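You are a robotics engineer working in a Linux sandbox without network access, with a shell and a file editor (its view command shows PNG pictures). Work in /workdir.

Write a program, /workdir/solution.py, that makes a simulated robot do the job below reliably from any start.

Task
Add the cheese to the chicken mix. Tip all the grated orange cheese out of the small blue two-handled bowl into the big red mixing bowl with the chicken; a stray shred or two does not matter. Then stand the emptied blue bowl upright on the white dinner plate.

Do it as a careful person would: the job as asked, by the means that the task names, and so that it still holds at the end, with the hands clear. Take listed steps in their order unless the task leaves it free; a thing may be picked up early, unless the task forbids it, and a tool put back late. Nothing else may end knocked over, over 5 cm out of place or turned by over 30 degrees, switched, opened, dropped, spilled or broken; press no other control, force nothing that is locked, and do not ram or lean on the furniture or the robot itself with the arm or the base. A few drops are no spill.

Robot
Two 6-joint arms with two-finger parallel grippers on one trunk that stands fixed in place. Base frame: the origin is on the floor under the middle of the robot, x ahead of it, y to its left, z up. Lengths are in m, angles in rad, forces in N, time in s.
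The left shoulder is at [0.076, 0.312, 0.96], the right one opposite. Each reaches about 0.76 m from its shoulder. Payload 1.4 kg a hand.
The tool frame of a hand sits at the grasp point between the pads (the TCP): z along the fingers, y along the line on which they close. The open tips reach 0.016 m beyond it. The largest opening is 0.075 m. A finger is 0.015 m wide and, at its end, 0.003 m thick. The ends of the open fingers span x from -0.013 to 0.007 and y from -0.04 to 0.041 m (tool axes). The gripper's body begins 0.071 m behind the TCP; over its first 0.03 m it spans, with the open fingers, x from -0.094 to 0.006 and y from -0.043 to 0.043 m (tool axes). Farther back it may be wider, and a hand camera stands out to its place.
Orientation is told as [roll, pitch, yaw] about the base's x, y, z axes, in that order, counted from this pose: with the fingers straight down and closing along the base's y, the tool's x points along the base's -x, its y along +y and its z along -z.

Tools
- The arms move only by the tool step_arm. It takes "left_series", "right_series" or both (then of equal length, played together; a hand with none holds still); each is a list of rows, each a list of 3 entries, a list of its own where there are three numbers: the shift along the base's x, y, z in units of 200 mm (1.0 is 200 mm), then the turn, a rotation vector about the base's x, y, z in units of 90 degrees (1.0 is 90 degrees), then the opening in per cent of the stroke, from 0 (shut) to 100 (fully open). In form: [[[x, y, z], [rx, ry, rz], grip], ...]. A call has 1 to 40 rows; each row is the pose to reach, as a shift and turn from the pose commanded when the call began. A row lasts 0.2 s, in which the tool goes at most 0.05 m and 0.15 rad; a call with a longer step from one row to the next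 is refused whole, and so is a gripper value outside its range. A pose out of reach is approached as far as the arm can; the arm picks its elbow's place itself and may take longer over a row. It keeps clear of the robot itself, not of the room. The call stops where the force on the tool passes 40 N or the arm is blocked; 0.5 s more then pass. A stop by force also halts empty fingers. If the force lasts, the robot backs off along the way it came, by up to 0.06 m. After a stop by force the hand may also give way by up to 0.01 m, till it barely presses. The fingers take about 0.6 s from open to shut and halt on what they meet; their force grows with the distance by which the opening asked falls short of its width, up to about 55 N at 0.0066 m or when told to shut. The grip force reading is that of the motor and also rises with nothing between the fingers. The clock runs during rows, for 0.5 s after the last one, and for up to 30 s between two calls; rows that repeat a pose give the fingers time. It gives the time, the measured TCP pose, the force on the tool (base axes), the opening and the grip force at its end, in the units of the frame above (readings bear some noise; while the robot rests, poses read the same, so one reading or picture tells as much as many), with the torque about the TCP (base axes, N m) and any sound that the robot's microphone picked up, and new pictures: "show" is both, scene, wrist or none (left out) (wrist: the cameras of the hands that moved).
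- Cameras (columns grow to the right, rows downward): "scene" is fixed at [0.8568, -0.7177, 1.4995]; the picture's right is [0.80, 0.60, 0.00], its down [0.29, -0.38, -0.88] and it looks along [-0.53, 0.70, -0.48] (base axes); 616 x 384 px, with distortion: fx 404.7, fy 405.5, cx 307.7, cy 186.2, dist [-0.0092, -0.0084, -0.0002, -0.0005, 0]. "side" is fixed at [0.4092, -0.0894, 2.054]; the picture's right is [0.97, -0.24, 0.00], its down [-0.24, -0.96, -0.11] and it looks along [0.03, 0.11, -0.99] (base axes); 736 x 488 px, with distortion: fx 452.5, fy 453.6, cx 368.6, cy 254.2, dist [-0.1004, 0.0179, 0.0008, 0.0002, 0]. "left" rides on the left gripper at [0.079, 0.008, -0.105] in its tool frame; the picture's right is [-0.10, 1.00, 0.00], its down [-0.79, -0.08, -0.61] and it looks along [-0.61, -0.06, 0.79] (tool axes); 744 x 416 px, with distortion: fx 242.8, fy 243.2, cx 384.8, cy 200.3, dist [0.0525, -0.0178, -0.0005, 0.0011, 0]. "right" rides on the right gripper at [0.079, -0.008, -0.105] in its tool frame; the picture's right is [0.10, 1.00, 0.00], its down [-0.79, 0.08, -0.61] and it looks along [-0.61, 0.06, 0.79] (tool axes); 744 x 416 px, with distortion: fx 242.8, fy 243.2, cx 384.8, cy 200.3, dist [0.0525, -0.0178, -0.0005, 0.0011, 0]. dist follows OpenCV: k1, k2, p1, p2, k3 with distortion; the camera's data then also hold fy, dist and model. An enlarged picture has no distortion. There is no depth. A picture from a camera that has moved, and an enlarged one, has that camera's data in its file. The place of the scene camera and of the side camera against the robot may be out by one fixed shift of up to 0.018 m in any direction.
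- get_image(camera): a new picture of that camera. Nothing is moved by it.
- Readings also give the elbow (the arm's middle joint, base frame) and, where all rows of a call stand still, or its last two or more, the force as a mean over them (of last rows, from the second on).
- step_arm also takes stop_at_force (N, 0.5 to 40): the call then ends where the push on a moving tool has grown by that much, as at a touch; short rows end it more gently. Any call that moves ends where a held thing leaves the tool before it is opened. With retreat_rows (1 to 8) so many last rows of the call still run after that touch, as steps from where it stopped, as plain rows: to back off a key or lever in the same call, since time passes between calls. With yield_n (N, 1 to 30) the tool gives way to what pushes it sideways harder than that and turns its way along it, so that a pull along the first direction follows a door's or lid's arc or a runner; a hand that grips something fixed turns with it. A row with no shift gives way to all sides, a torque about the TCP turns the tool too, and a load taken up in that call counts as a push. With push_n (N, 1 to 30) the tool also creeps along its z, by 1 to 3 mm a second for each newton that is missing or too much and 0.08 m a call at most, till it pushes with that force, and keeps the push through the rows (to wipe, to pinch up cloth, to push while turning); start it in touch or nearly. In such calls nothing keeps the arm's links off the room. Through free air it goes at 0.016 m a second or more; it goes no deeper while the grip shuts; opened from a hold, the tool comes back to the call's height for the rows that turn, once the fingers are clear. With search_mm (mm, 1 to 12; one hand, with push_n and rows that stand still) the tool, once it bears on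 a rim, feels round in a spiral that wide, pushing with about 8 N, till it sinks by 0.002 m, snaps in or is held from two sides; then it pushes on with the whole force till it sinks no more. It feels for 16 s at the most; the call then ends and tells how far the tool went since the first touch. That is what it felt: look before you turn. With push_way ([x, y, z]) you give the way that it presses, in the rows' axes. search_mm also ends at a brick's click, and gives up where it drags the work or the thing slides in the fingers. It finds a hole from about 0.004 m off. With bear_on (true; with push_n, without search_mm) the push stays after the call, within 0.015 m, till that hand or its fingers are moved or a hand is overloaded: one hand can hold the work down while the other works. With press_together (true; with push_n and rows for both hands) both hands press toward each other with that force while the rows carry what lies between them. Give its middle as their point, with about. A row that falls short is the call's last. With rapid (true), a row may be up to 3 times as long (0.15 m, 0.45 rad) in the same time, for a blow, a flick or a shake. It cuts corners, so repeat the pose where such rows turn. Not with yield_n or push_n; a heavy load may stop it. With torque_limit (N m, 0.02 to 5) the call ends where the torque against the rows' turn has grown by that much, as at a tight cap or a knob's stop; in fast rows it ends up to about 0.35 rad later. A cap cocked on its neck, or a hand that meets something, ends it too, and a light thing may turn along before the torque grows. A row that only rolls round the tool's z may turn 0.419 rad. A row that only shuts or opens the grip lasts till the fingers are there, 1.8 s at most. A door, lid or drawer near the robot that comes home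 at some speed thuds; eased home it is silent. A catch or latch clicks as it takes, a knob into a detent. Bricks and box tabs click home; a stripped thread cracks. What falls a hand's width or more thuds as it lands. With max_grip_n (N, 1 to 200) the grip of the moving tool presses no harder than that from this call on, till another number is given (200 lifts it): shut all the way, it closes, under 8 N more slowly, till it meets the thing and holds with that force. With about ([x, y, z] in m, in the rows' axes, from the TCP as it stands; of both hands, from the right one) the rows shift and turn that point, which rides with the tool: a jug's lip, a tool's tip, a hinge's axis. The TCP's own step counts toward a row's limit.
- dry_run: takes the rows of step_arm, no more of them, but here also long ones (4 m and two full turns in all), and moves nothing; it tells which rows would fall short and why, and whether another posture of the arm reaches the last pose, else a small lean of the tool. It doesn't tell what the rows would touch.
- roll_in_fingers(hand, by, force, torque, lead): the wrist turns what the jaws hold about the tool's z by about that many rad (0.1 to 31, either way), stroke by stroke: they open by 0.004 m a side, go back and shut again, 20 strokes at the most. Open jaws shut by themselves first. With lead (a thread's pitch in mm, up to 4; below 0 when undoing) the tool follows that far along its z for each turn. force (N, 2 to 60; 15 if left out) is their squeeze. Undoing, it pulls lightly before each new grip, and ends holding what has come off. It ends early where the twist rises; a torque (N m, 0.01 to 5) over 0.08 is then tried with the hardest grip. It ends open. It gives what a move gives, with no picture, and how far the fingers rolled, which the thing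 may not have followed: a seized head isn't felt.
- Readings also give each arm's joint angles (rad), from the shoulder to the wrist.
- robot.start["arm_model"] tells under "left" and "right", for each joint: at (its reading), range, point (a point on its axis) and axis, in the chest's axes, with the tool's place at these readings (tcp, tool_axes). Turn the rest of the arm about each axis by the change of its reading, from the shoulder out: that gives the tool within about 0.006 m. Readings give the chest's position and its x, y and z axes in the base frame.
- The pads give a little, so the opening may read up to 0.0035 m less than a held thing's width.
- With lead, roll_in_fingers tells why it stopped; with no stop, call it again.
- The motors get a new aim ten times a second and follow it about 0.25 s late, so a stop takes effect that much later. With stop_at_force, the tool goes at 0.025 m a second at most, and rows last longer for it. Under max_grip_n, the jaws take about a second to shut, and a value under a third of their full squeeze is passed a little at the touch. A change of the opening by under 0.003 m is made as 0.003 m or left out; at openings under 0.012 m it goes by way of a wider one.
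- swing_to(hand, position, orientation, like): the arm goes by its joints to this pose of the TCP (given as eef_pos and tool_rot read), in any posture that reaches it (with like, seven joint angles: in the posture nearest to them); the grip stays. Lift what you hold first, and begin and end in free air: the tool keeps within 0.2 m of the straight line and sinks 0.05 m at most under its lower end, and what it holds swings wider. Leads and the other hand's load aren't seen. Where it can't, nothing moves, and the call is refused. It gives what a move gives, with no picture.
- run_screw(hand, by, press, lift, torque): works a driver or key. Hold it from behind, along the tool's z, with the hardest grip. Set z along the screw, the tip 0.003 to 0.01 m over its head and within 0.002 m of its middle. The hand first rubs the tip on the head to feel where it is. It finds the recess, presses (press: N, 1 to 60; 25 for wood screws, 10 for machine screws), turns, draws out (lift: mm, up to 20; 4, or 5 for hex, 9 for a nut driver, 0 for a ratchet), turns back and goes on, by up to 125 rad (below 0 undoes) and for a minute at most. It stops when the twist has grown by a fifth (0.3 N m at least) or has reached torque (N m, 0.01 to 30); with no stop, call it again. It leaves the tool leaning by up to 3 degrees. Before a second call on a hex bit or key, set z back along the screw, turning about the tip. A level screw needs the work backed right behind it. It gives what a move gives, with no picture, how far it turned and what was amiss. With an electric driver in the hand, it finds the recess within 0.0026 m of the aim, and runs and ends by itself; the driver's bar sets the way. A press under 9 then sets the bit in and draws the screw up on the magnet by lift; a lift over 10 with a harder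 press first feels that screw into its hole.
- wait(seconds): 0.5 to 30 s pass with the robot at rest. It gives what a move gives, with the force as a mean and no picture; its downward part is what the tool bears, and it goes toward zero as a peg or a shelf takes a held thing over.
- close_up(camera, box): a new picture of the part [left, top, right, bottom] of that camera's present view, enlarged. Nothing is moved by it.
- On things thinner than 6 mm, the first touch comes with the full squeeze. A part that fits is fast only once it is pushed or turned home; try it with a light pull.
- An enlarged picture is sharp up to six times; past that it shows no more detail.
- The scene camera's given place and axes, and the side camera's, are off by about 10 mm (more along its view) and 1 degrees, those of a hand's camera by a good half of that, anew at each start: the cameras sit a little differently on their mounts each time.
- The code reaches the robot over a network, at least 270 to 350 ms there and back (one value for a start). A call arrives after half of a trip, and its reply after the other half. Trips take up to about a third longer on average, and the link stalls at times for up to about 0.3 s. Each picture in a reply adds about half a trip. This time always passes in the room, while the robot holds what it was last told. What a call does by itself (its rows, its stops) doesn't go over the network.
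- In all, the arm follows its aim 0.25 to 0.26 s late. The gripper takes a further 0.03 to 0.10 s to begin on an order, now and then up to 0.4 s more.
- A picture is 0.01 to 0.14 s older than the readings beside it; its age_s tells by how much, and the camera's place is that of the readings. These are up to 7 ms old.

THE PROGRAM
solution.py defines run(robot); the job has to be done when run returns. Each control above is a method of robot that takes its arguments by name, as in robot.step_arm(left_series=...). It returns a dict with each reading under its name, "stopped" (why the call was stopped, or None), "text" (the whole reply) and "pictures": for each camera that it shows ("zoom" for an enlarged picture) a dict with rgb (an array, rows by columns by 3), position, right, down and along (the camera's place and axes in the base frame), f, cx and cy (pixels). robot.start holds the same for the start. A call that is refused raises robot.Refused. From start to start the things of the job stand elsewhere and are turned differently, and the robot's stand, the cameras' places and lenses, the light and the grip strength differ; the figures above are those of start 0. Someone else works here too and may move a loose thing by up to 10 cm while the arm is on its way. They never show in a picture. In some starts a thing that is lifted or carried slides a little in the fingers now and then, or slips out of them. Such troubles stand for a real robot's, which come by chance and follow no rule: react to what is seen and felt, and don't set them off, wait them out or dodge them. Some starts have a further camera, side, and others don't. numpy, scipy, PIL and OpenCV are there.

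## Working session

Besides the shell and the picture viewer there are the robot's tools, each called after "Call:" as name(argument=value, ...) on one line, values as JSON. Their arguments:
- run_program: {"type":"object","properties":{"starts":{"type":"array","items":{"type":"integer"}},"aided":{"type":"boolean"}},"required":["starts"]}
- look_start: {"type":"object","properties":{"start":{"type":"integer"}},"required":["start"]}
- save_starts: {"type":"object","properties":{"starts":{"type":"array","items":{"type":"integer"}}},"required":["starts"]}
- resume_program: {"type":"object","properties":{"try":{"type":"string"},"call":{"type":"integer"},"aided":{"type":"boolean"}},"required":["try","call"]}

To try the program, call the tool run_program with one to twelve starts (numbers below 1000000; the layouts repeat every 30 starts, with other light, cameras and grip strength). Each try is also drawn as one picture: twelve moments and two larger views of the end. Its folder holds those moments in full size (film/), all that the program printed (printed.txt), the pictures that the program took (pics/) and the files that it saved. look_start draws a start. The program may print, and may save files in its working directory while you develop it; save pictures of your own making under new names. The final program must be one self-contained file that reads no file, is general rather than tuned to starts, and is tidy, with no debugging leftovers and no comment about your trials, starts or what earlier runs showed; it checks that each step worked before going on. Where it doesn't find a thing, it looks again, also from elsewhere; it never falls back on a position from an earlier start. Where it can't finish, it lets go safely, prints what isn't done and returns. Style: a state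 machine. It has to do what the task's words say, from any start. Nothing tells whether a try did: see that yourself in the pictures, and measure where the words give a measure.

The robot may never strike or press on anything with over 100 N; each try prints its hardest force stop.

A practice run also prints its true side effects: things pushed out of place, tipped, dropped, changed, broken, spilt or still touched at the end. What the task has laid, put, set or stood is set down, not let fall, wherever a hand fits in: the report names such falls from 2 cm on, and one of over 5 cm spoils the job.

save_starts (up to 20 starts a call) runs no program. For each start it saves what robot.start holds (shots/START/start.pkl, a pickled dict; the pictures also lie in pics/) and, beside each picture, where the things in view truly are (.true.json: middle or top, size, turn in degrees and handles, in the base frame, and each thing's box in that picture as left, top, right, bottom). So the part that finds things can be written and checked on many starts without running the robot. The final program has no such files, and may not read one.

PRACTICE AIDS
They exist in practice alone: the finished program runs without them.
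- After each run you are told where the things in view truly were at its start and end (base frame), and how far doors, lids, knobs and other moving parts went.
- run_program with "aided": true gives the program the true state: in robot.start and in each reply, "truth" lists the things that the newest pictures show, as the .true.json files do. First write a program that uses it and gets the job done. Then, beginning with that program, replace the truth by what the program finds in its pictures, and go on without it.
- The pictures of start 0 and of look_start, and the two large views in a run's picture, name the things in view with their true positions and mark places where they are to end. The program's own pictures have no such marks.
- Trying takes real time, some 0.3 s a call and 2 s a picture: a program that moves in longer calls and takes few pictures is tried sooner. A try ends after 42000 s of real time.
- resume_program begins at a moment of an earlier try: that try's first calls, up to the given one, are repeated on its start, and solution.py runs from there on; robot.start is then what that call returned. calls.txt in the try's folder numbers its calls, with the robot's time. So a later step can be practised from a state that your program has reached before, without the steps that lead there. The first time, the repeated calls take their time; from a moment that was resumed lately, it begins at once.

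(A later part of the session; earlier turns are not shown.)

```bash
cd /workdir; grep -h -E "pile|cheese_in" runs/026*/detail.txt | tr -s ' ' | tr '\n' ';'; echo; sed -n '/== .* inspect t/,/== .* withdraw/p' runs/026_start53/detail.txt | cut -c1-140; head -3 runs/026_start53/detail.txt; echo ...; sed -n '7,/== .* inspect t/p' runs/026_start41/detail.txt | grep -v -E "sighting red|locate|sight_bowl" | cut -c1-140
```

```text
 59 cheese_in 0.0; pile side 2815 [-43 -11]; 96 cheese_in 0.0; pile side 2707 [ 1 -26]; 41 cheese_in 0.0; pile side 2488 [-35 -21]; 56 cheese_in 0.0; pile side 2139 [-33 -21]; 40 cheese_in 0.0; pile side 3156 [ -5 -19]; 37 cheese_in 0.0; pile side 2913 [-32 -15]; 59 cheese_in 0.0; pile side 2097 [-19 -18]; 39 cheese_in 0.0; pile side 3034 [-21 -20];
== 35 inspect t 76
   39 cheese_in 0.0
== 40 carry_on t 90
   41 inspect_hold r c [-3 53 30] depth 30 lean 44 side 1 open 8.0 W 4.5/4.2 err [-4  6 10] tilt 75
== 41 hand_over t 90
   43 inspect_hold r c [-4 55 30] depth 30 lean 44 side 1 open 8.0 W 3.8/4.2 err [-3  9  6] tilt 23
   46 sight_bowl l blue at [ 265  -36 1135] ax [-23.   6.] sup 0.70 err [ -9 -29  20] miss [ 1  2 -3]
   50 sight_bowl l blue at [ 269  -34 1131] ax [-22.   7.] sup 0.58 err [ -6 -27  16] miss [ 1  0 -2]
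   53 sight_bowl l blue at [ 271  -41 1133] ax [-23.   6.] sup 0.52 err [ -4 -34  18] miss [ 0  0 -2]
   60 inspect_hold l c [-5 55  7] depth 7 lean 44 side -0 open 9.8 W -2.6/0.0 err [ -5 -18  17] tilt 25
hand_over: the fingers have not got the wall well
== 60 recover t 129
   60 let_go l W -2.6 miss [ 6 -1  7]
== 63 carry_on t 140
   64 inspect_hold r c [-4 54 30] depth 30 lean 40 side 2 open 7.7 W 3.4/4.2 err [-1  7  8] tilt 24
== 64 hand_over t 141
   66 inspect_hold r c [-4 54 30] depth 30 lean 40 side 2 open 7.7 W 3.8/4.2 err [-3  9  6] tilt 23
   69 sight_bowl l blue at [ 265  -34 1135] ax [-23.   7.] sup 0.71 err [-10 -28  20] miss [-1  2 -3]
   73 sight_bowl l blue at [ 268  -39 1131] ax [-22.   9.] sup 0.58 err [ -6 -36  15] miss [-1  1  0]
   78 sight_bowl l blue at [ 272  -43 1128] ax [-25.   9.] sup 0.52 err [ -5 -33  16] miss [ 1 -2  3]
   85 inspect_hold l c [13 54 -6] depth -6 lean 53 side -1 open 8.4 W -6.6/0.0 err [ -5 -38  18] tilt 26
hand_over: the fingers have not got the wall well
== 85 recover t 180
   85 let_go l W -6.6 miss [ 5 -5 13]
== 88 carry_on t 191
   89 inspect_hold r c [ 0 56 28] depth 28 lean 34 side 2 open 6.6 W 4.2/4.2 err [-1  8  6] tilt 22
== 89 hand_over t 192
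   91 inspect_hold r c [ 0 56 28] depth 28 lean 34 side 2 open 6.6 W 3.3/4.2 err [-3 10  5] tilt 23
   94 sight_bowl l blue at [ 264  -35 1137] ax [-23.   5.] sup 0.71 err [ -9 -30  19] miss [ 1  3 -3]
   98 sight_bowl l blue at [ 266  -25 1136] ax [-23.   5.] sup 0.65 err [ -8 -20  18] miss [ 0 -1 -1]
   101 sight_bowl l blue at [ 268  -23 1136] ax [-23.   5.] sup 0.60 err [ -5 -17  18] miss [ 0  0 -1]
   105 inspect_hold l c [-6 53 31] depth 31 lean 48 side 1 open 10.1 W -0.2/0.0 err [ -6 -14  20] tilt 22
== 105 withdraw t 225
== 0 prepare t 0
   2 camera_shift [4 1 2]
   4 camera_shift [-6  0  4]
...
   8 sighting None
   8 sight_mixing_bowl r None
   9 sight_mixing_bowl l red at [ 507  -43 1027] ax [-2. -2.] sup 0.85 err [-11 -11   5]
== 9 find t 18
   11 sighting blue at [ 459 -277  997] ax [-6. -1.] sup 0.83 err [30 -1 15]
== 11 pick t 22
   11 easiest_grip (array([-52.,  45.]), 1, 'az 3', 'handles 100', 107.0)
   13 sighting blue at [ 448 -274  997] ax [-6. -1.] sup 0.79 err [20  3 15]
   13 easiest_grip (array([-51.,  45.]), 1, 'az 4', 'handles 100', 107.0)
   24 inspect_hold r c [-6 54 31] depth 31 lean 43 side 0 open 9.4 W -0.0/0.0 err [ 5  0 17] tilt 0
== 25 carry_on t 51
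   26 inspect_hold r c [-2 55 29] depth 29 lean 39 side 0 open 6.8 W 5.7/6.2 err [ 8 -1 19] tilt 1
== 26 pour t 52
   27 sight_mixing_bowl l red at [ 507  -43 1027] ax [-2. -2.] sup 0.85 err [-11 -11   5]
   27 mixing_bowl_moved (False, 'red at [ 531  -41 1033] ax [-4. -1.] sup 0.85 err [16 -9 11]')
   29 inspect_hold r c [-2 55 30] depth 30 lean 37 side 1 open 6.5 W 5.3/6.2 err [ 4 10 18] tilt 5
   30 sight_mixing_bowl l red at [ 506  -44 1026] ax [-2. -2.] sup 0.87 err [-11 -12   4]
   30 mixing_bowl_moved (False, 'red at [ 531  -41 1033] ax [-4. -1.] sup 0.85 err [16 -9 11]')
   30 righting 130 short [0.0, 0.0, 0.0]
== 31 carry_on t 71
   32 inspect_hold r c [ 5 56 28] depth 28 lean 22 side -1 open 5.0 W 4.4/4.2 err [ 4  8 19] tilt 18
== 32 set_back t 72
   34 inspect_hold r c [ 6 57 28] depth 28 lean 22 side -1 open 5.0 W 4.6/4.2 err [7 2 9] tilt 2
   37 let_go r W 1.1 miss [-2 -1 -4]
== 40 find t 92
   42 sighting blue at [ 456 -296 1006] ax [-4.  1.] sup 0.81 err [ 26 -20  24]
== 42 pick t 95
   42 easiest_grip (array([-4., 45.]), 1, 'az 1', 'handles 150', 150.0)
   44 sighting blue at [ 450 -280  998] ax [-5. -1.] sup 0.81 err [21 -2 16]
   44 easiest_grip (array([-2., 45.]), 1, 'az 3', 'handles 150', 150.0)
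   54 inspect_hold r c [-3 54 29] depth 29 lean 46 side 1 open 8.3 W -0.3/0.0 err [ 4  2 16] tilt 0
   !! 55 step_arm stopped in row 14 (right hand): the held thing left the tool; the commanded pose is now the measured one []
pick: stopped in row 14 (right hand): the held thing left the tool; the commanded pose is now the measured one
== 56 recover t 122
   56 let_go r W -0.0 miss [0 0 0]
== 59 find t 129
   61 sighting blue at [ 455 -288  990] ax [-4. -3.] sup 0.80 err [18  8  8]
== 61 pick t 133
   61 easiest_grip (array([ 1., 45.]), 1, 'az 1', 'handles 160', 9.0)
   63 sighting blue at [ 455 -300  998] ax [-5. -1.] sup 0.82 err [18 -6 16]
   63 easiest_grip (array([-0., 45.]), 1, 'az -0', 'handles 15', 9.0)
pick: the bowl is not where it was
== 67 recover t 143
   67 let_go r W -0.0 miss [0 0 2]
== 70 find t 150
   71 sighting blue at [ 486 -203 1005] ax [-5. -2.] sup 0.84 err [31  2 23]
== 71 pick t 151
   71 easiest_grip (array([-27.,  45.]), 1, 'az 13', 'handles 0', 11.0)
   73 sighting blue at [ 471 -197 1000] ax [-6. -3.] sup 0.80 err [16  9 19]
   73 easiest_grip (array([14., 45.]), 1, 'az 14', 'handles 0', 11.0)
   75 sighting blue at [ 473 -202 1000] ax [-5. -2.] sup 0.81 err [18  3 18]
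   75 easiest_grip (array([13., 45.]), 1, 'az 13', 'handles 10', 11.0)
   90 inspect_hold r c [-5 54 31] depth 31 lean 44 side 0 open 8.6 W -0.2/0.0 err [ 1  7 17] tilt 1
== 91 carry_on t 190
   92 inspect_hold r c [-4 54 30] depth 30 lean 43 side 1 open 7.9 W 3.4/3.9 err [ 3  7 16] tilt 4
== 92 inspect t 191
```

```bash
cd /workdir && ls && cat mk.sh && wc -l dev/*.py && cat dev/core.py
```

```text
an1.py
an10.py
an11.py
an2.py
an3.py
an4.py
an5.py
an6.py
an7.py
an8.py
an9.py
bset.pkl
bset.py
btest.py
chk.py
dev
dev_017
dev_019
dev_021
dev_024
exp2.py
exp_head.py
fitk.py
gap.py
gap2.py
kin.py
lib.py
lst.py
meas.py
mk.sh
mont.py
pics
pres.pkl
pset.pkl
pset.py
ptest.py
runs
shots
solution.py
start0
t1.py
t10.py
t11.py
t12.py
t13.py
t14.py
t15.py
t16.py
t17.py
t18.py
t19.py
t2.py
t20.py
t21.py
t22.py
t23.py
t24.py
t25.py
t26.py
t27.py
t28.py
t29.py
t3.py
t30.py
t31.py
t32.py
t33.py
t34.py
t35.py
t36.py
t37.py
t4.py
t5.py
t6.py
t7.py
t8.py
t9.py
tips.py
tips2.py
view
vw.py
#!/bin/bash
cd /workdir
if [ "$1" = final ]; then cat dev/core.py dev/vision.py dev/task.py > solution.py; else cat dev/core.py dev/vision.py dev/task.py dev/harness.py > solution.py; fi
python -c "import ast;ast.parse(open('solution.py').read())" && wc -l solution.py
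  225 dev/core.py
   73 dev/e1.py
   23 dev/e2.py
   33 dev/e3.py
   83 dev/harness.py
  642 dev/task.py
  344 dev/vision.py
 1423 total
import copy
from collections import Counter
from contextlib import suppress
from dataclasses import dataclass
from itertools import product

import cv2
import numpy as np
from scipy.optimize import least_squares
from scipy.spatial.transform import Rotation

rad = np.radians
UP = np.array([0.0, 0.0, 1.0])

# ---------------------------------------------------------------- geometry

FINGERS_DOWN = np.diag([-1.0, 1.0, -1.0])


def rot(vector):
    return cv2.Rodrigues(np.asarray(vector, float))[0]


def rotvec(matrix):
    return Rotation.from_matrix(matrix).as_rotvec()


def level(azimuth):
    return np.array([np.cos(azimuth), np.sin(azimuth), 0.0])


def bearing(vector):
    return np.arctan2(vector[1], vector[0])


def unit(vector):
    return vector / np.linalg.norm(vector)


def wrap(angle, period=2 * np.pi):
    return (angle + period / 2) % period - period / 2


def tool_axes(heading, lean):
    """Fingers pointing down, then leant forward toward the heading."""
    return rot(UP * heading) @ rot([0, -lean, 0]) @ FINGERS_DOWN


# ---------------------------------------------------------------- arms

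UPPER_ARM, FOREARM, WRIST_LINK, ELBOW_BEND = 0.264, 0.2523, 0.074, 0.24
SHOULDER_OFFSET, FULL_REACH = 0.02, 0.5157
TCP_FROM_WRIST = np.array([0.0441, 0.0, 0.1662])
FINGER = np.array([[0.006, 0, 0.016], [0.006, 0.003, 0.016], [0.006, 0, -0.071], [-0.01, 0.032, -0.04], [-0.02, 0.04, -0.071]])
JOINT_LOW = np.array([-2.55, -1.51, 0.36, -1.51, 0.06, -2.03])
JOINT_HIGH = np.array([2.99, 2.03, 3.02, 1.52, 3.08, 2.03])
STIFFNESS = np.array([80.0, 80.0, 80.0, 10.0, 10.0, 10.0])
MOST_ROWS = 40


class Upset(Exception):
    """A step did not go as it should."""


class Arm:
    """One arm. `goal` is the posture it should have; `aim` is the pose last
    commanded, which leads the goal by as much as the soft joints sag."""

    def __init__(self, robot, side):
        self.robot, self.side = robot, side
        self.sign = 1 if side == "right" else -1
        self.base = np.array([0.06, -0.3 * self.sign, 0.96])
        self.reply = robot.start
        self.aim = self.pose
        self.goal = self.joints
        self.trim = np.zeros(6)
        self.grip = 100
        self.load, self.load_at = 0.0, np.zeros(3)
        self.camera_shift = np.zeros(3)
        self.held = None

    @property
    def pose(self):
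        turn = Rotation.from_euler("xyz", self.reply[self.side + "_tool_rot"])
        return np.array(self.reply[self.side + "_eef_pos"]), turn.as_matrix() @ FINGERS_DOWN

    @property
    def joints(self):
        return self.solve(*self.pose)

    @property
    def opening(self):
        return self.reply[self.side + "_opening"]

    @property
    def holding(self):
        return self.held is not None and self.opening > 0.0012

    def chain(self, q):
        """TCP, tool axes, and a point on and the direction of each joint's axis."""
        s = self.sign
        plane = rot(UP * s * q[0])
        pitches = q[1], q[1] + q[2] - ELBOW_BEND, q[1] + q[2] + q[3]
        points = [self.base, self.base + plane[:, 0] * SHOULDER_OFFSET]
        for length, pitch in zip((UPPER_ARM, FOREARM, WRIST_LINK), pitches):
            points.append(points[-1] + length * (plane[:, 0] * np.sin(pitch) + UP * np.cos(pitch)))
        wrist = plane @ rot([0, pitches[2], 0])
        axes = wrist @ rot([s * (q[4] - np.pi / 2), 0, 0]) @ rot(UP * s * q[5])
        turns = [s * UP, plane[:, 1], plane[:, 1], plane[:, 1], s * wrist[:, 0], s * axes[:, 2]]
        return points[-1] + axes @ TCP_FROM_WRIST, axes, np.array(points + points[-1:]), np.array(turns)

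    def place(self, q):
        return self.chain(q)[:2]

    def solve(self, position, axes):
        """Joint angles for a pose; for one too far away, those of the arm stretched toward it at its height."""
        s = self.sign
        wrist = position - axes @ TCP_FROM_WRIST - self.base
        azimuth = bearing(wrist)
        local = rot(-UP * azimuth) @ axes
        z = local[:, 2]
        pitch = (np.arctan2(z[0], z[2]) + 1.5) % (2 * np.pi) - 1.5
        out = np.hypot(wrist[0], wrist[1]) - SHOULDER_OFFSET - WRIST_LINK * np.sin(pitch)
        up = wrist[2] - WRIST_LINK * np.cos(pitch)
        out = min(out, np.sqrt(max(FULL_REACH**2 - up**2, 0)))
        bend = np.arccos(np.clip((out**2 + up**2 - UPPER_ARM**2 - FOREARM**2) / (2 * UPPER_ARM * FOREARM), -1, 0.995))
        shoulder = np.arctan2(out, up) - np.arctan2(FOREARM * np.sin(bend), UPPER_ARM + FOREARM * np.cos(bend))
        elbow = bend + ELBOW_BEND
        x = np.array([np.cos(pitch), 0, -np.sin(pitch)])
        roll = np.arctan2(local[:, 0] @ np.cross(z, x), local[:, 0] @ x)
        return np.array([s * azimuth, shoulder, elbow, pitch - shoulder - elbow,
                         np.pi / 2 - s * np.arcsin(z[1]), s * roll])

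    def sag(self, q):
        """How far each joint gives per newton of load."""
        position, axes, points, turns = self.chain(q)
        levers = np.cross(position + axes @ self.load_at - points, -UP)
        return np.sum(levers * turns, axis=1) / STIFFNESS

    def slack(self, q):
        """Room to the nearest joint limit, for the posture and for its command."""
        both = np.array([q, q - self.load * self.sag(q)])
        return min((both - JOINT_LOW).min(), (JOINT_HIGH - both).min())

    def felt_load(self):
        q = self.joints
        sag, weight = self.sag(q), np.array([0, 1, 1, 0.5, 0.5, 0.5])
        return float((weight * sag) @ (q - self.solve(*self.aim)) / ((weight * sag) @ sag))

    def follow(self, path, load=None, keep_trim=False, **options):
        """Pass through the postures, one a row, allowing for `load`: a new value or one for each posture."""
        shares = np.minimum(np.arange(1, len(path) + 1) / min(len(path), 8), 1)
        loads = self.load if load is None else load
        loads = loads if np.ndim(loads) else self.load + shares * (loads - self.load)
        aims, last, pace = [], self.solve(*self.aim), 3 if options.get("rapid") else 1
        for q, share, load in zip(path, shares, loads):
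            lead = self.trim * (1 if keep_trim else 1 - share) - load * self.sag(q)
            command = np.clip(q + lead, JOINT_LOW, JOINT_HIGH)
            (a, a_axes), (b, b_axes) = self.place(last), self.place(command)
            rows = 1 + int(max(np.linalg.norm(b - a) / 0.047, np.linalg.norm(rotvec(b_axes @ a_axes.T)) / 0.14) / pace)
            aims += [self.place(last + (command - last) * (k + 1) / rows) for k in range(rows)]
            last = command
        self.load = loads[-1]
        while aims:
            batch, aims = aims[:MOST_ROWS], aims[MOST_ROWS:]
            rows = [[list((p - self.aim[0]) / 0.2), list(rotvec(axes @ self.aim[1].T) / (np.pi / 2)), self.grip]
                    for p, axes in batch]
            self.reply = self.robot.step_arm(**{self.side + "_series": rows}, **options)
            trouble = self.reply["stopped"] or next((key for key in self.reply if "out of reach" in key), None)
            if trouble:
                self.regain()
                raise Upset(trouble)
            self.aim = batch[-1]
        self.goal = path[-1]
        self.trim = self.trim * keep_trim

    def regain(self):
        """A stop leaves the command unknown: give a new one that keeps the arm where it is."""
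        self.load *= self.holding
        self.goal, self.trim = self.joints, np.zeros(6)
        command = np.clip(self.goal - self.load * self.sag(self.goal), JOINT_LOW, JOINT_HIGH)
        self.aim = position, axes = self.place(command)
        self.reply = self.robot.swing_to(hand=self.side, position=list(position), like=list(np.insert(command, 2, 0)),
                                         orientation=list(Rotation.from_matrix(axes @ FINGERS_DOWN).as_euler("xyz")))

    def line(self, *poses, step=0.03, turn=0.08):
        """Postures along straight lines from the goal through the poses."""
        path, (a, a_axes) = [], self.place(self.goal)
        for b, b_axes in poses:
            b, swing = np.asarray(b, float), rotvec(b_axes @ a_axes.T)
            rows = 1 + int(max(np.linalg.norm(b - a) / step, np.linalg.norm(swing) / turn))
            path += [self.solve(a + (b - a) * k / rows, rot(swing * k / rows) @ a_axes) for k in range(1, rows + 1)]
            a, a_axes = b, b_axes
        return path

    def move(self, *poses, step=0.03, turn=0.08, **options):
        path = self.line(*poses, step=step, turn=turn)
        self.follow(path + path[-1:], **options)

    def stay(self, rows=1, **options):
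        self.follow([self.goal] * rows, keep_trim=True, **options)

    def set_grip(self, grip):
        self.grip = grip
        self.stay(4)

    def look(self):
        self.stay(show="wrist")
        view = View(self.reply["pictures"][self.side], self.pose[1] @ self.camera_shift)
        if self.held is None:
            self.hide_fingers(view)
        return view

    def hide_fingers(self, view):
        position, axes = self.pose
        for side in (-1, 1):
            view.hide(position + (FINGER + [0, self.opening / 2, 0]) * [1, side, 1] @ axes.T)

    def settle(self, within=0.002):
        """Take up what friction leaves between the arm and its goal."""
        for _ in range(3):
            if np.linalg.norm(self.pose[0] - self.place(self.goal)[0]) < within:
                return
            self.trim = self.trim + np.clip(0.8 * (self.goal - self.joints), -0.04, 0.04)
            self.stay(2)
```

```bash
cd /workdir && cat dev/vision.py
```

```text
# ---------------------------------------------------------------- vision

COUNTER_Z = 0.91
CIRCLE = np.array([level(a) for a in np.linspace(0, 2 * np.pi, 72, endpoint=False)])
BEARINGS = np.array([level(a)[:2] for a in np.linspace(0, 2 * np.pi, 120, endpoint=False)])


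@dataclass
class Shape:
    """A round vessel: rings of (radius, depth under the rim), its mouth's radius, its colour, how
    far from a hand that hand's camera makes it out, and the share of its edges that a true one shows."""
    rings: tuple
    mouth: float
    colour: str
    sight: float
    least_support: float

    @property
    def height(self):
        return self.rings[-1][1]


CHEESE_BOWL = Shape(((0.059, 0.0), (0.0565, 0.070), (0.0545, 0.072)), 0.0553, "blue", 0.5, 0.45)
MIXING_BOWL = Shape(((0.132, 0.0), (0.1365, 0.004), (0.103, 0.06), (0.093, 0.08), (0.072, 0.1), (0.045, 0.112)),
                    0.0, "red", 0.75, 0.65)
PLATE = Shape(((0.134, 0.0), (0.134, 0.003), (0.07, 0.025)), 0.0, "white", 0.55, 0.8)


def upright_on(axis):
    """The least turn that takes the vertical to the axis."""
    normal = np.cross(UP, axis)
    return rot(normal * np.arctan2(np.linalg.norm(normal), axis[2]) / (np.linalg.norm(normal) + 1e-12))


class View:
    """An undistorted picture with its camera, and its colours against the room's grey."""

    def __init__(self, picture, shift=0.0):
        self.lens = np.array([[picture["f"], 0, picture["cx"]],
                              [0, picture.get("fy", picture["f"]), picture["cy"]], [0, 0, 1]])
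        self.position = np.array(picture["position"]) + shift
        self.axes = np.array([picture["right"], picture["down"], picture["along"]])
        rgb = np.asarray(picture["rgb"], np.float32) + 8
        rgb = cv2.undistort(rgb, self.lens, np.array(picture.get("dist", [0.0] * 5)))
        self.valid = cv2.erode(np.uint8(rgb.min(axis=2) >= 7.9), np.ones((9, 9)), borderValue=0) > 0
        logs = np.log(cv2.GaussianBlur(np.maximum(rgb, 8), (0, 0), 0.9))
        light = logs.mean(axis=2)
        self.glare = cv2.erode(np.uint8(light > np.log(243)), np.ones((5, 5)))
        red, blue = logs[..., 0] - logs[..., 1], logs[..., 2] - logs[..., 1]
        grey = self.valid & (light > np.percentile(light, 40)) & (light < np.log(245)) & (np.hypot(red, blue) < 0.3)
        if not grey.any():
            grey = self.valid
        self.light, red, blue = (c - np.median(c[grey]) for c in (light, red, blue))
        self.warmth = red - blue
        self.tint = {"blue": np.clip(blue - red, 0, 0.35) * (blue > -0.04) * (blue < 0.5),
                     "red": np.clip(red / 3, 0, 0.35) * (blue > -0.2),
                     "orange": np.clip(-blue / 3, 0, 0.35) * (red > 0.05),
                     "white": np.zeros_like(light)}

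    def within(self, origin, axes):
        """The same view, told in another frame."""
        view = copy.copy(self)
        view.position, view.axes = (self.position - origin) @ axes, self.axes @ axes
        return view

    def hide(self, points):
        """Leave out what the convex body with these corners covers."""
        self.valid = self.valid & (cv2.dilate(np.uint8(self.hull(points)), np.ones((7, 7))) == 0)

    def masks(self, colour):
        """Where this colour is strong; and where it is at least faint, with highlights bridged."""
        for least, gap in ((0.17, 3), (0.1, 7)):
            mask = cv2.morphologyEx(np.uint8((self.tint[colour] > least) & self.valid), cv2.MORPH_CLOSE, np.ones((gap, gap)))
            yield cv2.morphologyEx(mask, cv2.MORPH_OPEN, np.ones((2, 2)))

    def project(self, points):
        seen = (np.asarray(points) - self.position) @ self.axes.T @ self.lens.T
        return seen[..., :2] / np.maximum(seen[..., 2:], 0.01)

    def ray(self, pixel):
        return unit(self.axes.T @ np.linalg.solve(self.lens, [pixel[0], pixel[1], 1.0]))

    def hull(self, points):
        """Mask of the convex body with these corners."""
        mask = np.zeros(self.valid.shape, np.uint8)
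        corners = np.clip(self.project(points), -5000, 5000).astype(np.float32)
        cv2.fillConvexPoly(mask, np.round(cv2.convexHull(corners)).astype(np.int32), 1)
        return (mask > 0) & self.valid

    def sample(self, image, pixels):
        return cv2.remap(np.float32(image), np.float32(pixels), None, cv2.INTER_LINEAR)

    def slope(self, image, lines, normals):
        """The image's slope along each line of pixels, and across it."""
        dx, dy = (self.sample(cv2.Sobel(np.float32(image), -1, *d) / 8 * self.valid, lines) for d in ((1, 0), (0, 1)))
        return dx * normals[:, :1] + dy * normals[:, 1:], np.abs(dy * normals[:, :1] - dx * normals[:, 1:])


def camera_shift(arm, replies):
    """Where the hand's camera really sits against its open fingertips, in tool axes; None if unclear."""
    tips = np.array([[0.006, side * (arm.opening / 2 + 0.002), 0.016] for side in (-1, 1)])
    position, axes = arm.pose
    views = [View(reply["pictures"][arm.side]) for reply in replies]
    view, light = views[-1], np.minimum(np.max([each.light for each in views], axis=0), -0.2)
    expected = view.project(position + tips @ axes.T)
    across = unit(expected[1] - expected[0])
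    found = []
    for side, pixel in zip((-1, 1), expected):
        wedge = np.array([[-2, 0], [-5, 16], [-5, 28], [21, 28], [2, 0]]) @ [side * across, [-across[1], across[0]]]
        finger = np.zeros((81, 81), np.uint8)
        cv2.fillPoly(finger, [np.round(wedge + 40).astype(np.int32)], 1)
        around = cv2.dilate(finger, np.ones((7, 7))) - finger
        finger[62:] = around[62:] = 0
        kernel = np.float32(around / around.sum() - finger / finger.sum())
        corner = np.round(pixel).astype(int) - 32
        match = cv2.filter2D(light, -1, kernel)[corner[1]:corner[1] + 65, corner[0]:corner[0] + 65]
        found.append(corner + cv2.minMaxLoc(match)[3])
    fit = least_squares(lambda shift: (view.project(position + (tips - shift) @ axes.T) - found).ravel(), np.zeros(3))
    return fit.x if np.abs(fit.fun).max() < 4 and np.linalg.norm(fit.x) < 0.03 else None


@dataclass
class Body:
    """A vessel's place: its rim's middle and its axis. `support` is the share of its edges seen there."""
    shape: Shape
    centre: np.ndarray
    axis: np.ndarray
    support: float = 0.0

    def ring(self, radius, depth=0.0):
        return self.centre + radius * CIRCLE @ upright_on(self.axis).T - depth * self.axis

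    def points(self):
        return np.vstack([self.ring(*ring) for ring in self.shape.rings])

    def moved(self, change):
        """Shifted by the first three numbers and tilted by the last two."""
        return Body(self.shape, self.centre + change[:3], unit(upright_on(self.axis) @ [change[3], change[4], 1.0]))

    def handles(self, azimuth):
        """The corners of the cheese bowl's two handles, if they point along this azimuth."""
        box = np.array([[x, y, z] for x in (0.059, 0.076) for y in (-0.016, 0.016) for z in (-0.009, -0.019)])
        return [self.centre + box @ (upright_on(self.axis) @ rot(UP * a)).T for a in (azimuth, azimuth + np.pi)]

    def levelled(self, pivot, skew=0.0):
        """The place on the counter, once the hand's errors of tilt and of heading (`skew`) about
        the pivot are taken out. The axis stays as seen: it tells that hand which way is up."""
        arm, rim = self.centre - pivot, COUNTER_Z + self.shape.height
        rows = np.array([[0, 1, 0.0], [-1, 0, 0], [arm[1], -arm[0], 0], [1, 0, 0], [0, 1, 0]])
        misses = np.array([-self.axis[0], -self.axis[1], rim - self.centre[2], 0, 0])
        weights = 1 / np.array([0.03, 0.03, 0.012, 0.06, 0.06])
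        turn = np.linalg.lstsq(rows * weights[:, None], misses * weights, rcond=None)[0]
        return Body(self.shape, pivot + rot(UP * skew) @ rot(turn) @ arm, self.axis, self.support)

    def around(self, view, pixels, doubt):
        """The body moved till its outline runs through most of these pixels."""
        def misfit(change, scale):
            reach = (view.project(self.moved(change).points()) @ BEARINGS.T).max(axis=0)
            gaps = (some @ BEARINGS.T - reach).max(axis=1)
            gaps = np.sign(gaps) * scale * np.sqrt(np.log1p((gaps / scale) ** 2))
            return np.concatenate([gaps * np.sqrt(8 / len(some)), change / doubt])

        some, change = pixels[::1 + len(pixels) // 200], np.zeros(5)
        for scale in (12, 5):
            change = least_squares(misfit, change, args=(scale,), x_scale=doubt, max_nfev=15).x
        return self.moved(change)

    def edges(self, view):
        """Points on the outline and the mouth, their outward normals in the picture, and which is which."""
        loops = [(self.points(), 1)]
        if self.shape.mouth and (view.position - self.centre) @ self.axis > 0.004:
            loops.append((self.ring(self.shape.mouth), -1))
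        points, normals, kinds = [], [], []
        for loop, kind in loops:
            pixels = np.float32(np.clip(view.project(loop), -3000, 3000))
            order = cv2.convexHull(pixels, returnPoints=False)[:, 0]
            sides = pixels[np.roll(order, -1)] - pixels[order]
            lengths = np.linalg.norm(sides, axis=1) + 1e-6
            steps = np.linspace(0, lengths.sum(), int(max(lengths.sum() / 5, 60)), endpoint=False)
            side = np.searchsorted(np.cumsum(lengths), steps, side="right")
            share = 1 - (np.cumsum(lengths)[side] - steps) / lengths[side]
            points.append(loop[order][side] + share[:, None] * (loop[np.roll(order, -1)] - loop[order])[side])
            normals.append(sides[side, ::-1] * [1, -1] / lengths[side, None])
            kinds.append(np.full(len(side), kind))
        return np.vstack(points), np.vstack(normals), np.concatenate(kinds)

    def snapped(self, view, doubt, reaches=(16, 6, 3)):
        """The body moved onto the picture's edges; `doubt` tells how far off it may be."""
        body, change, dice = self, np.zeros(5), np.random.default_rng(0)
        for reach in reaches:
            points, normals, kinds = body.edges(view)
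            pixels = view.project(points)
            seen = np.flatnonzero(view.sample(view.valid, pixels[:, None])[:, 0] > 0.99)
            if len(seen) < 25:
                return Body(self.shape, self.centre, self.axis)
            seen = seen[::1 + len(seen) // 300]
            points, normals, kinds, pixels = points[seen], normals[seen], kinds[seen, None], pixels[seen]
            offsets = np.arange(-reach - 2, reach + 2.1, 0.5)
            lines = pixels[:, None] + offsets[:, None] * normals[:, None]
            light, light_across = view.slope(view.light, lines, normals)
            tint, tint_across = view.slope(view.tint[self.shape.colour], lines, normals)
            contrast = -light if self.shape is PLATE else np.where(kinds > 0, np.abs(light), light)
            strength = np.maximum(contrast - light_across, 0) + np.maximum(-kinds * tint - tint_across, 0)
            peak = (strength >= np.roll(strength, 1, axis=1)) & (strength > np.roll(strength, -1, axis=1))
            peak[:, [0, -1]] = False
            weights = peak * strength**2 / (strength**2 + 0.015**2)
            best = np.argsort(-weights, axis=1)[:, :5]
            gaps, weights = offsets[best], np.take_along_axis(weights, best, axis=1)

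            plane = upright_on(body.axis)
            ways = [np.eye(3)[k] for k in range(3)]
            ways += [np.cross(np.cross(body.axis, plane[:, k]), points - body.centre) for k in range(2)]
            gain = np.array([np.sum((view.project(points + 1e-4 * way) - pixels) * normals, axis=1) / 1e-4 for way in ways]).T
            worth, firm = 40 / len(points), np.diag(doubt**-2.0)
            spread = np.linalg.inv(gain.T @ gain / len(points) * 12 / reach**2 + firm)
            steps = dice.multivariate_normal(np.zeros(5), spread, 60 if reach > 3 else 2)
            steps[0] = 0
            for width in (max(reach / 4, 1.0), max(reach / 6, 1.0), max(reach / 8, 1.0), 1.2, 1.0, 1.0, 1.0):
                match = weights * np.exp(-0.5 * ((gaps - (steps @ gain.T)[..., None]) / (1.3 * width)) ** 2)
                gap, match = gaps[np.arange(len(gaps)), match.argmax(axis=2)], match.max(axis=2)
                pull = match * worth / width**2
                steps = np.linalg.solve(np.einsum("sn,ni,nj->sij", pull, gain, gain) + firm,
                                        ((pull * gap) @ gain - firm @ change)[..., None])[..., 0]
            winner = np.argmax(1.7 * worth * match.sum(axis=1) - 0.5 * np.sum(((change + steps) / doubt) ** 2, axis=1))
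            body, change = body.moved(steps[winner]), change + steps[winner]
            body.support = float(np.maximum(match[winner], 0.7 * view.sample(view.glare, pixels[:, None])[:, 0]).mean())
        return body


def doubts(shift, tilt):
    return np.array([shift] * 3 + [tilt] * 2)


def blobs(view, mask):
    """For each patch of the mask: its middle, its area and its outline within the picture."""
    inside = cv2.erode(np.uint8(view.valid), np.ones((5, 5))) > 0
    for outline in cv2.findContours(mask, cv2.RETR_EXTERNAL, cv2.CHAIN_APPROX_NONE)[0]:
        moments = cv2.moments(cv2.convexHull(outline))
        pixels = outline[:, 0]
        pixels = pixels[inside[pixels[:, 1], pixels[:, 0]]]
        if cv2.contourArea(outline) > 200 and len(pixels) > 30:
            yield np.array([moments["m10"], moments["m01"]]) / moments["m00"], moments["m00"], np.float64(pixels)


def standing(view, shape):
    """Vessels of this shape and colour that stand on the counter."""
    found = []
    for middle, area, pixels in (blob for mask in view.masks(shape.colour) for blob in blobs(view, mask)):
        ray = view.ray(middle)
        if ray[2] > -0.15:
            continue
        centre = view.position + ray * (COUNTER_Z + 0.6 * shape.height - view.position[2]) / ray[2]
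        guess = Body(shape, centre + 0.4 * shape.height * UP, UP)
        if 0.3 < area / max(view.hull(guess.points()).sum(), 1) < 2.2:
            found.append(guess.around(view, pixels, doubts(0.04, 0.04)).snapped(view, doubts(0.02, 0.05), (10, 4, 3)))
            found.append(guess.snapped(view, doubts(0.02, 0.05)))
    return [body for body in found if tinted(view, body)]


def tinted(view, body):
    """Whether most of the vessel's outer wall shows its colour."""
    wall = view.hull(body.points()) & ~view.hull(body.ring(body.shape.rings[0][0]))
    return wall.sum() < 100 or np.mean(view.tint[body.shape.colour][wall] > 0.08) > 0.55


def near(view, guess, doubt):
    """The vessel that covers most of the guess's outline, or None."""
    inside, fits = view.hull(guess.points()), []
    for mask in view.masks(guess.shape.colour):
        count, labels = cv2.connectedComponents(mask)
        shares = np.bincount(labels[inside], minlength=count)
        shares[0] = 0
        patches = [pixels for _, _, pixels in blobs(view, np.uint8(shares > 0.1 * shares.max())[labels])]
        if patches and shares.max() > 0.15 * max(inside.sum(), 500):
            fits.append(guess.around(view, np.vstack(patches), doubt * [1, 1, 1, 0.4, 0.4]))
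    if not fits:
        return None
    return max((body.snapped(view, doubt) for body in [guess] + fits), key=lambda body: body.support)


def plates(view, pivot, pitch):
    """Plates on the counter, which may seem pitched so far about the pivot: rings
    of edges in a top view, white within."""
    cell, turn = 0.004, rot(unit(view.axes[0] * [1, 1, 0]) * pitch)
    grid = np.stack(np.meshgrid(np.arange(0.2, 0.95, cell), np.arange(-0.3, 0.75, cell), [COUNTER_Z + PLATE.height]), axis=-1)
    grid = pivot + (grid[:, :, 0] - pivot) @ turn.T
    pixels = view.project(grid)
    seen = cv2.erode(view.sample(view.valid, pixels), np.ones((5, 5))) > 0.99
    light = cv2.GaussianBlur(view.sample(view.light, pixels), (0, 0), 0.7)
    edge = (cv2.Sobel(light, -1, 1, 0) + 1j * cv2.Sobel(light, -1, 0, 1)) / 8
    edge = seen * edge / np.hypot(np.abs(edge), 0.015)
    white = np.float32(seen & (light > -0.35) & (view.sample(sum(view.tint.values()), pixels) < 0.2))
    span = np.arange(-42, 43) * cell
    offset = span + 1j * span[:, None]
    disc = np.float32(np.abs(offset) < 0.11)
    whiteness = cv2.filter2D(white, -1, disc) / (cv2.filter2D(np.float32(seen), -1, disc) + 0.1 * disc.sum())
    votes = []
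    for radius in np.arange(0.118, 0.155, 0.008):
        ring = -np.exp(-0.5 * ((np.abs(offset) - radius) / 0.005) ** 2 + 1j * np.angle(offset))
        ring /= np.abs(ring).sum()
        votes.append(sum(cv2.filter2D(np.float32(part(edge)), -1, np.float32(part(ring))) for part in (np.real, np.imag)))
    votes, found = np.max(votes, axis=0) * (whiteness > 0.5), []
    for _ in range(3):
        best = grid[np.unravel_index(votes.argmax(), votes.shape)]
        if votes.max() > 0.08:
            found.append(Body(PLATE, best, turn @ UP).snapped(view, doubts(0.025, 0.04)))
        votes[np.linalg.norm(grid - best, axis=2) < 0.08] = 0
    return [plate for plate in found if plain_brim(view, plate)]


def plain_brim(view, plate):
    """Whether a fair part of the plate's brim is in view, and evenly white."""
    brim = view.project(np.array([plate.ring(0.122, 0.002), plate.ring(0.108, 0.005)]))
    seen = view.sample(view.valid, brim) > 0.99
    light, tint = (view.sample(image, brim)[seen] for image in (view.light, sum(view.tint.values())))
    return seen.mean() > 0.5 and np.mean((tint > 0.2) | (light < np.percentile(light, 75) - 0.3)) < 0.15


HANDLE_AZIMUTHS = rad(np.arange(0, 180, 5))


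def handle_votes(view, bowl):
    """For each azimuth: how blue the picture is where the handles would stand out."""
    free = cv2.dilate(np.uint8(view.hull(bowl.points())), np.ones((3, 3))) == 0
    blueness = (np.minimum(view.tint["blue"], 0.26) - 0.13) * free
    scale = np.sum((bowl.centre - view.position) ** 2)
    return np.array([scale * sum(blueness[view.hull(box)].sum() for box in bowl.handles(a)) for a in HANDLE_AZIMUTHS])


def sighting(view, shape, pivot, reach=None):
    """The best vessel of this shape that stands upright within the arms' range, or None."""
    if shape is PLATE:
        found = [plate for pitch in rad([0, -5, 5]) for plate in plates(view, pivot, pitch)]
    else:
        found = standing(view, shape)
    found = [body for body in found
             if body.support > shape.least_support and body.axis[2] > 0.96
             and abs(body.centre[2] - COUNTER_Z - shape.height) < 0.02 + 0.13 * np.linalg.norm(body.centre - pivot)
             and np.linalg.norm((body.centre - pivot)[:2]) < (reach or shape.sight)
             and 0.25 < body.centre[0] < 0.88 and abs(body.centre[1]) < 0.7]
    return max(found, default=None,
               key=lambda body: body.support - 2 * abs(body.levelled(pivot).centre[2] - COUNTER_Z - shape.height))
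```

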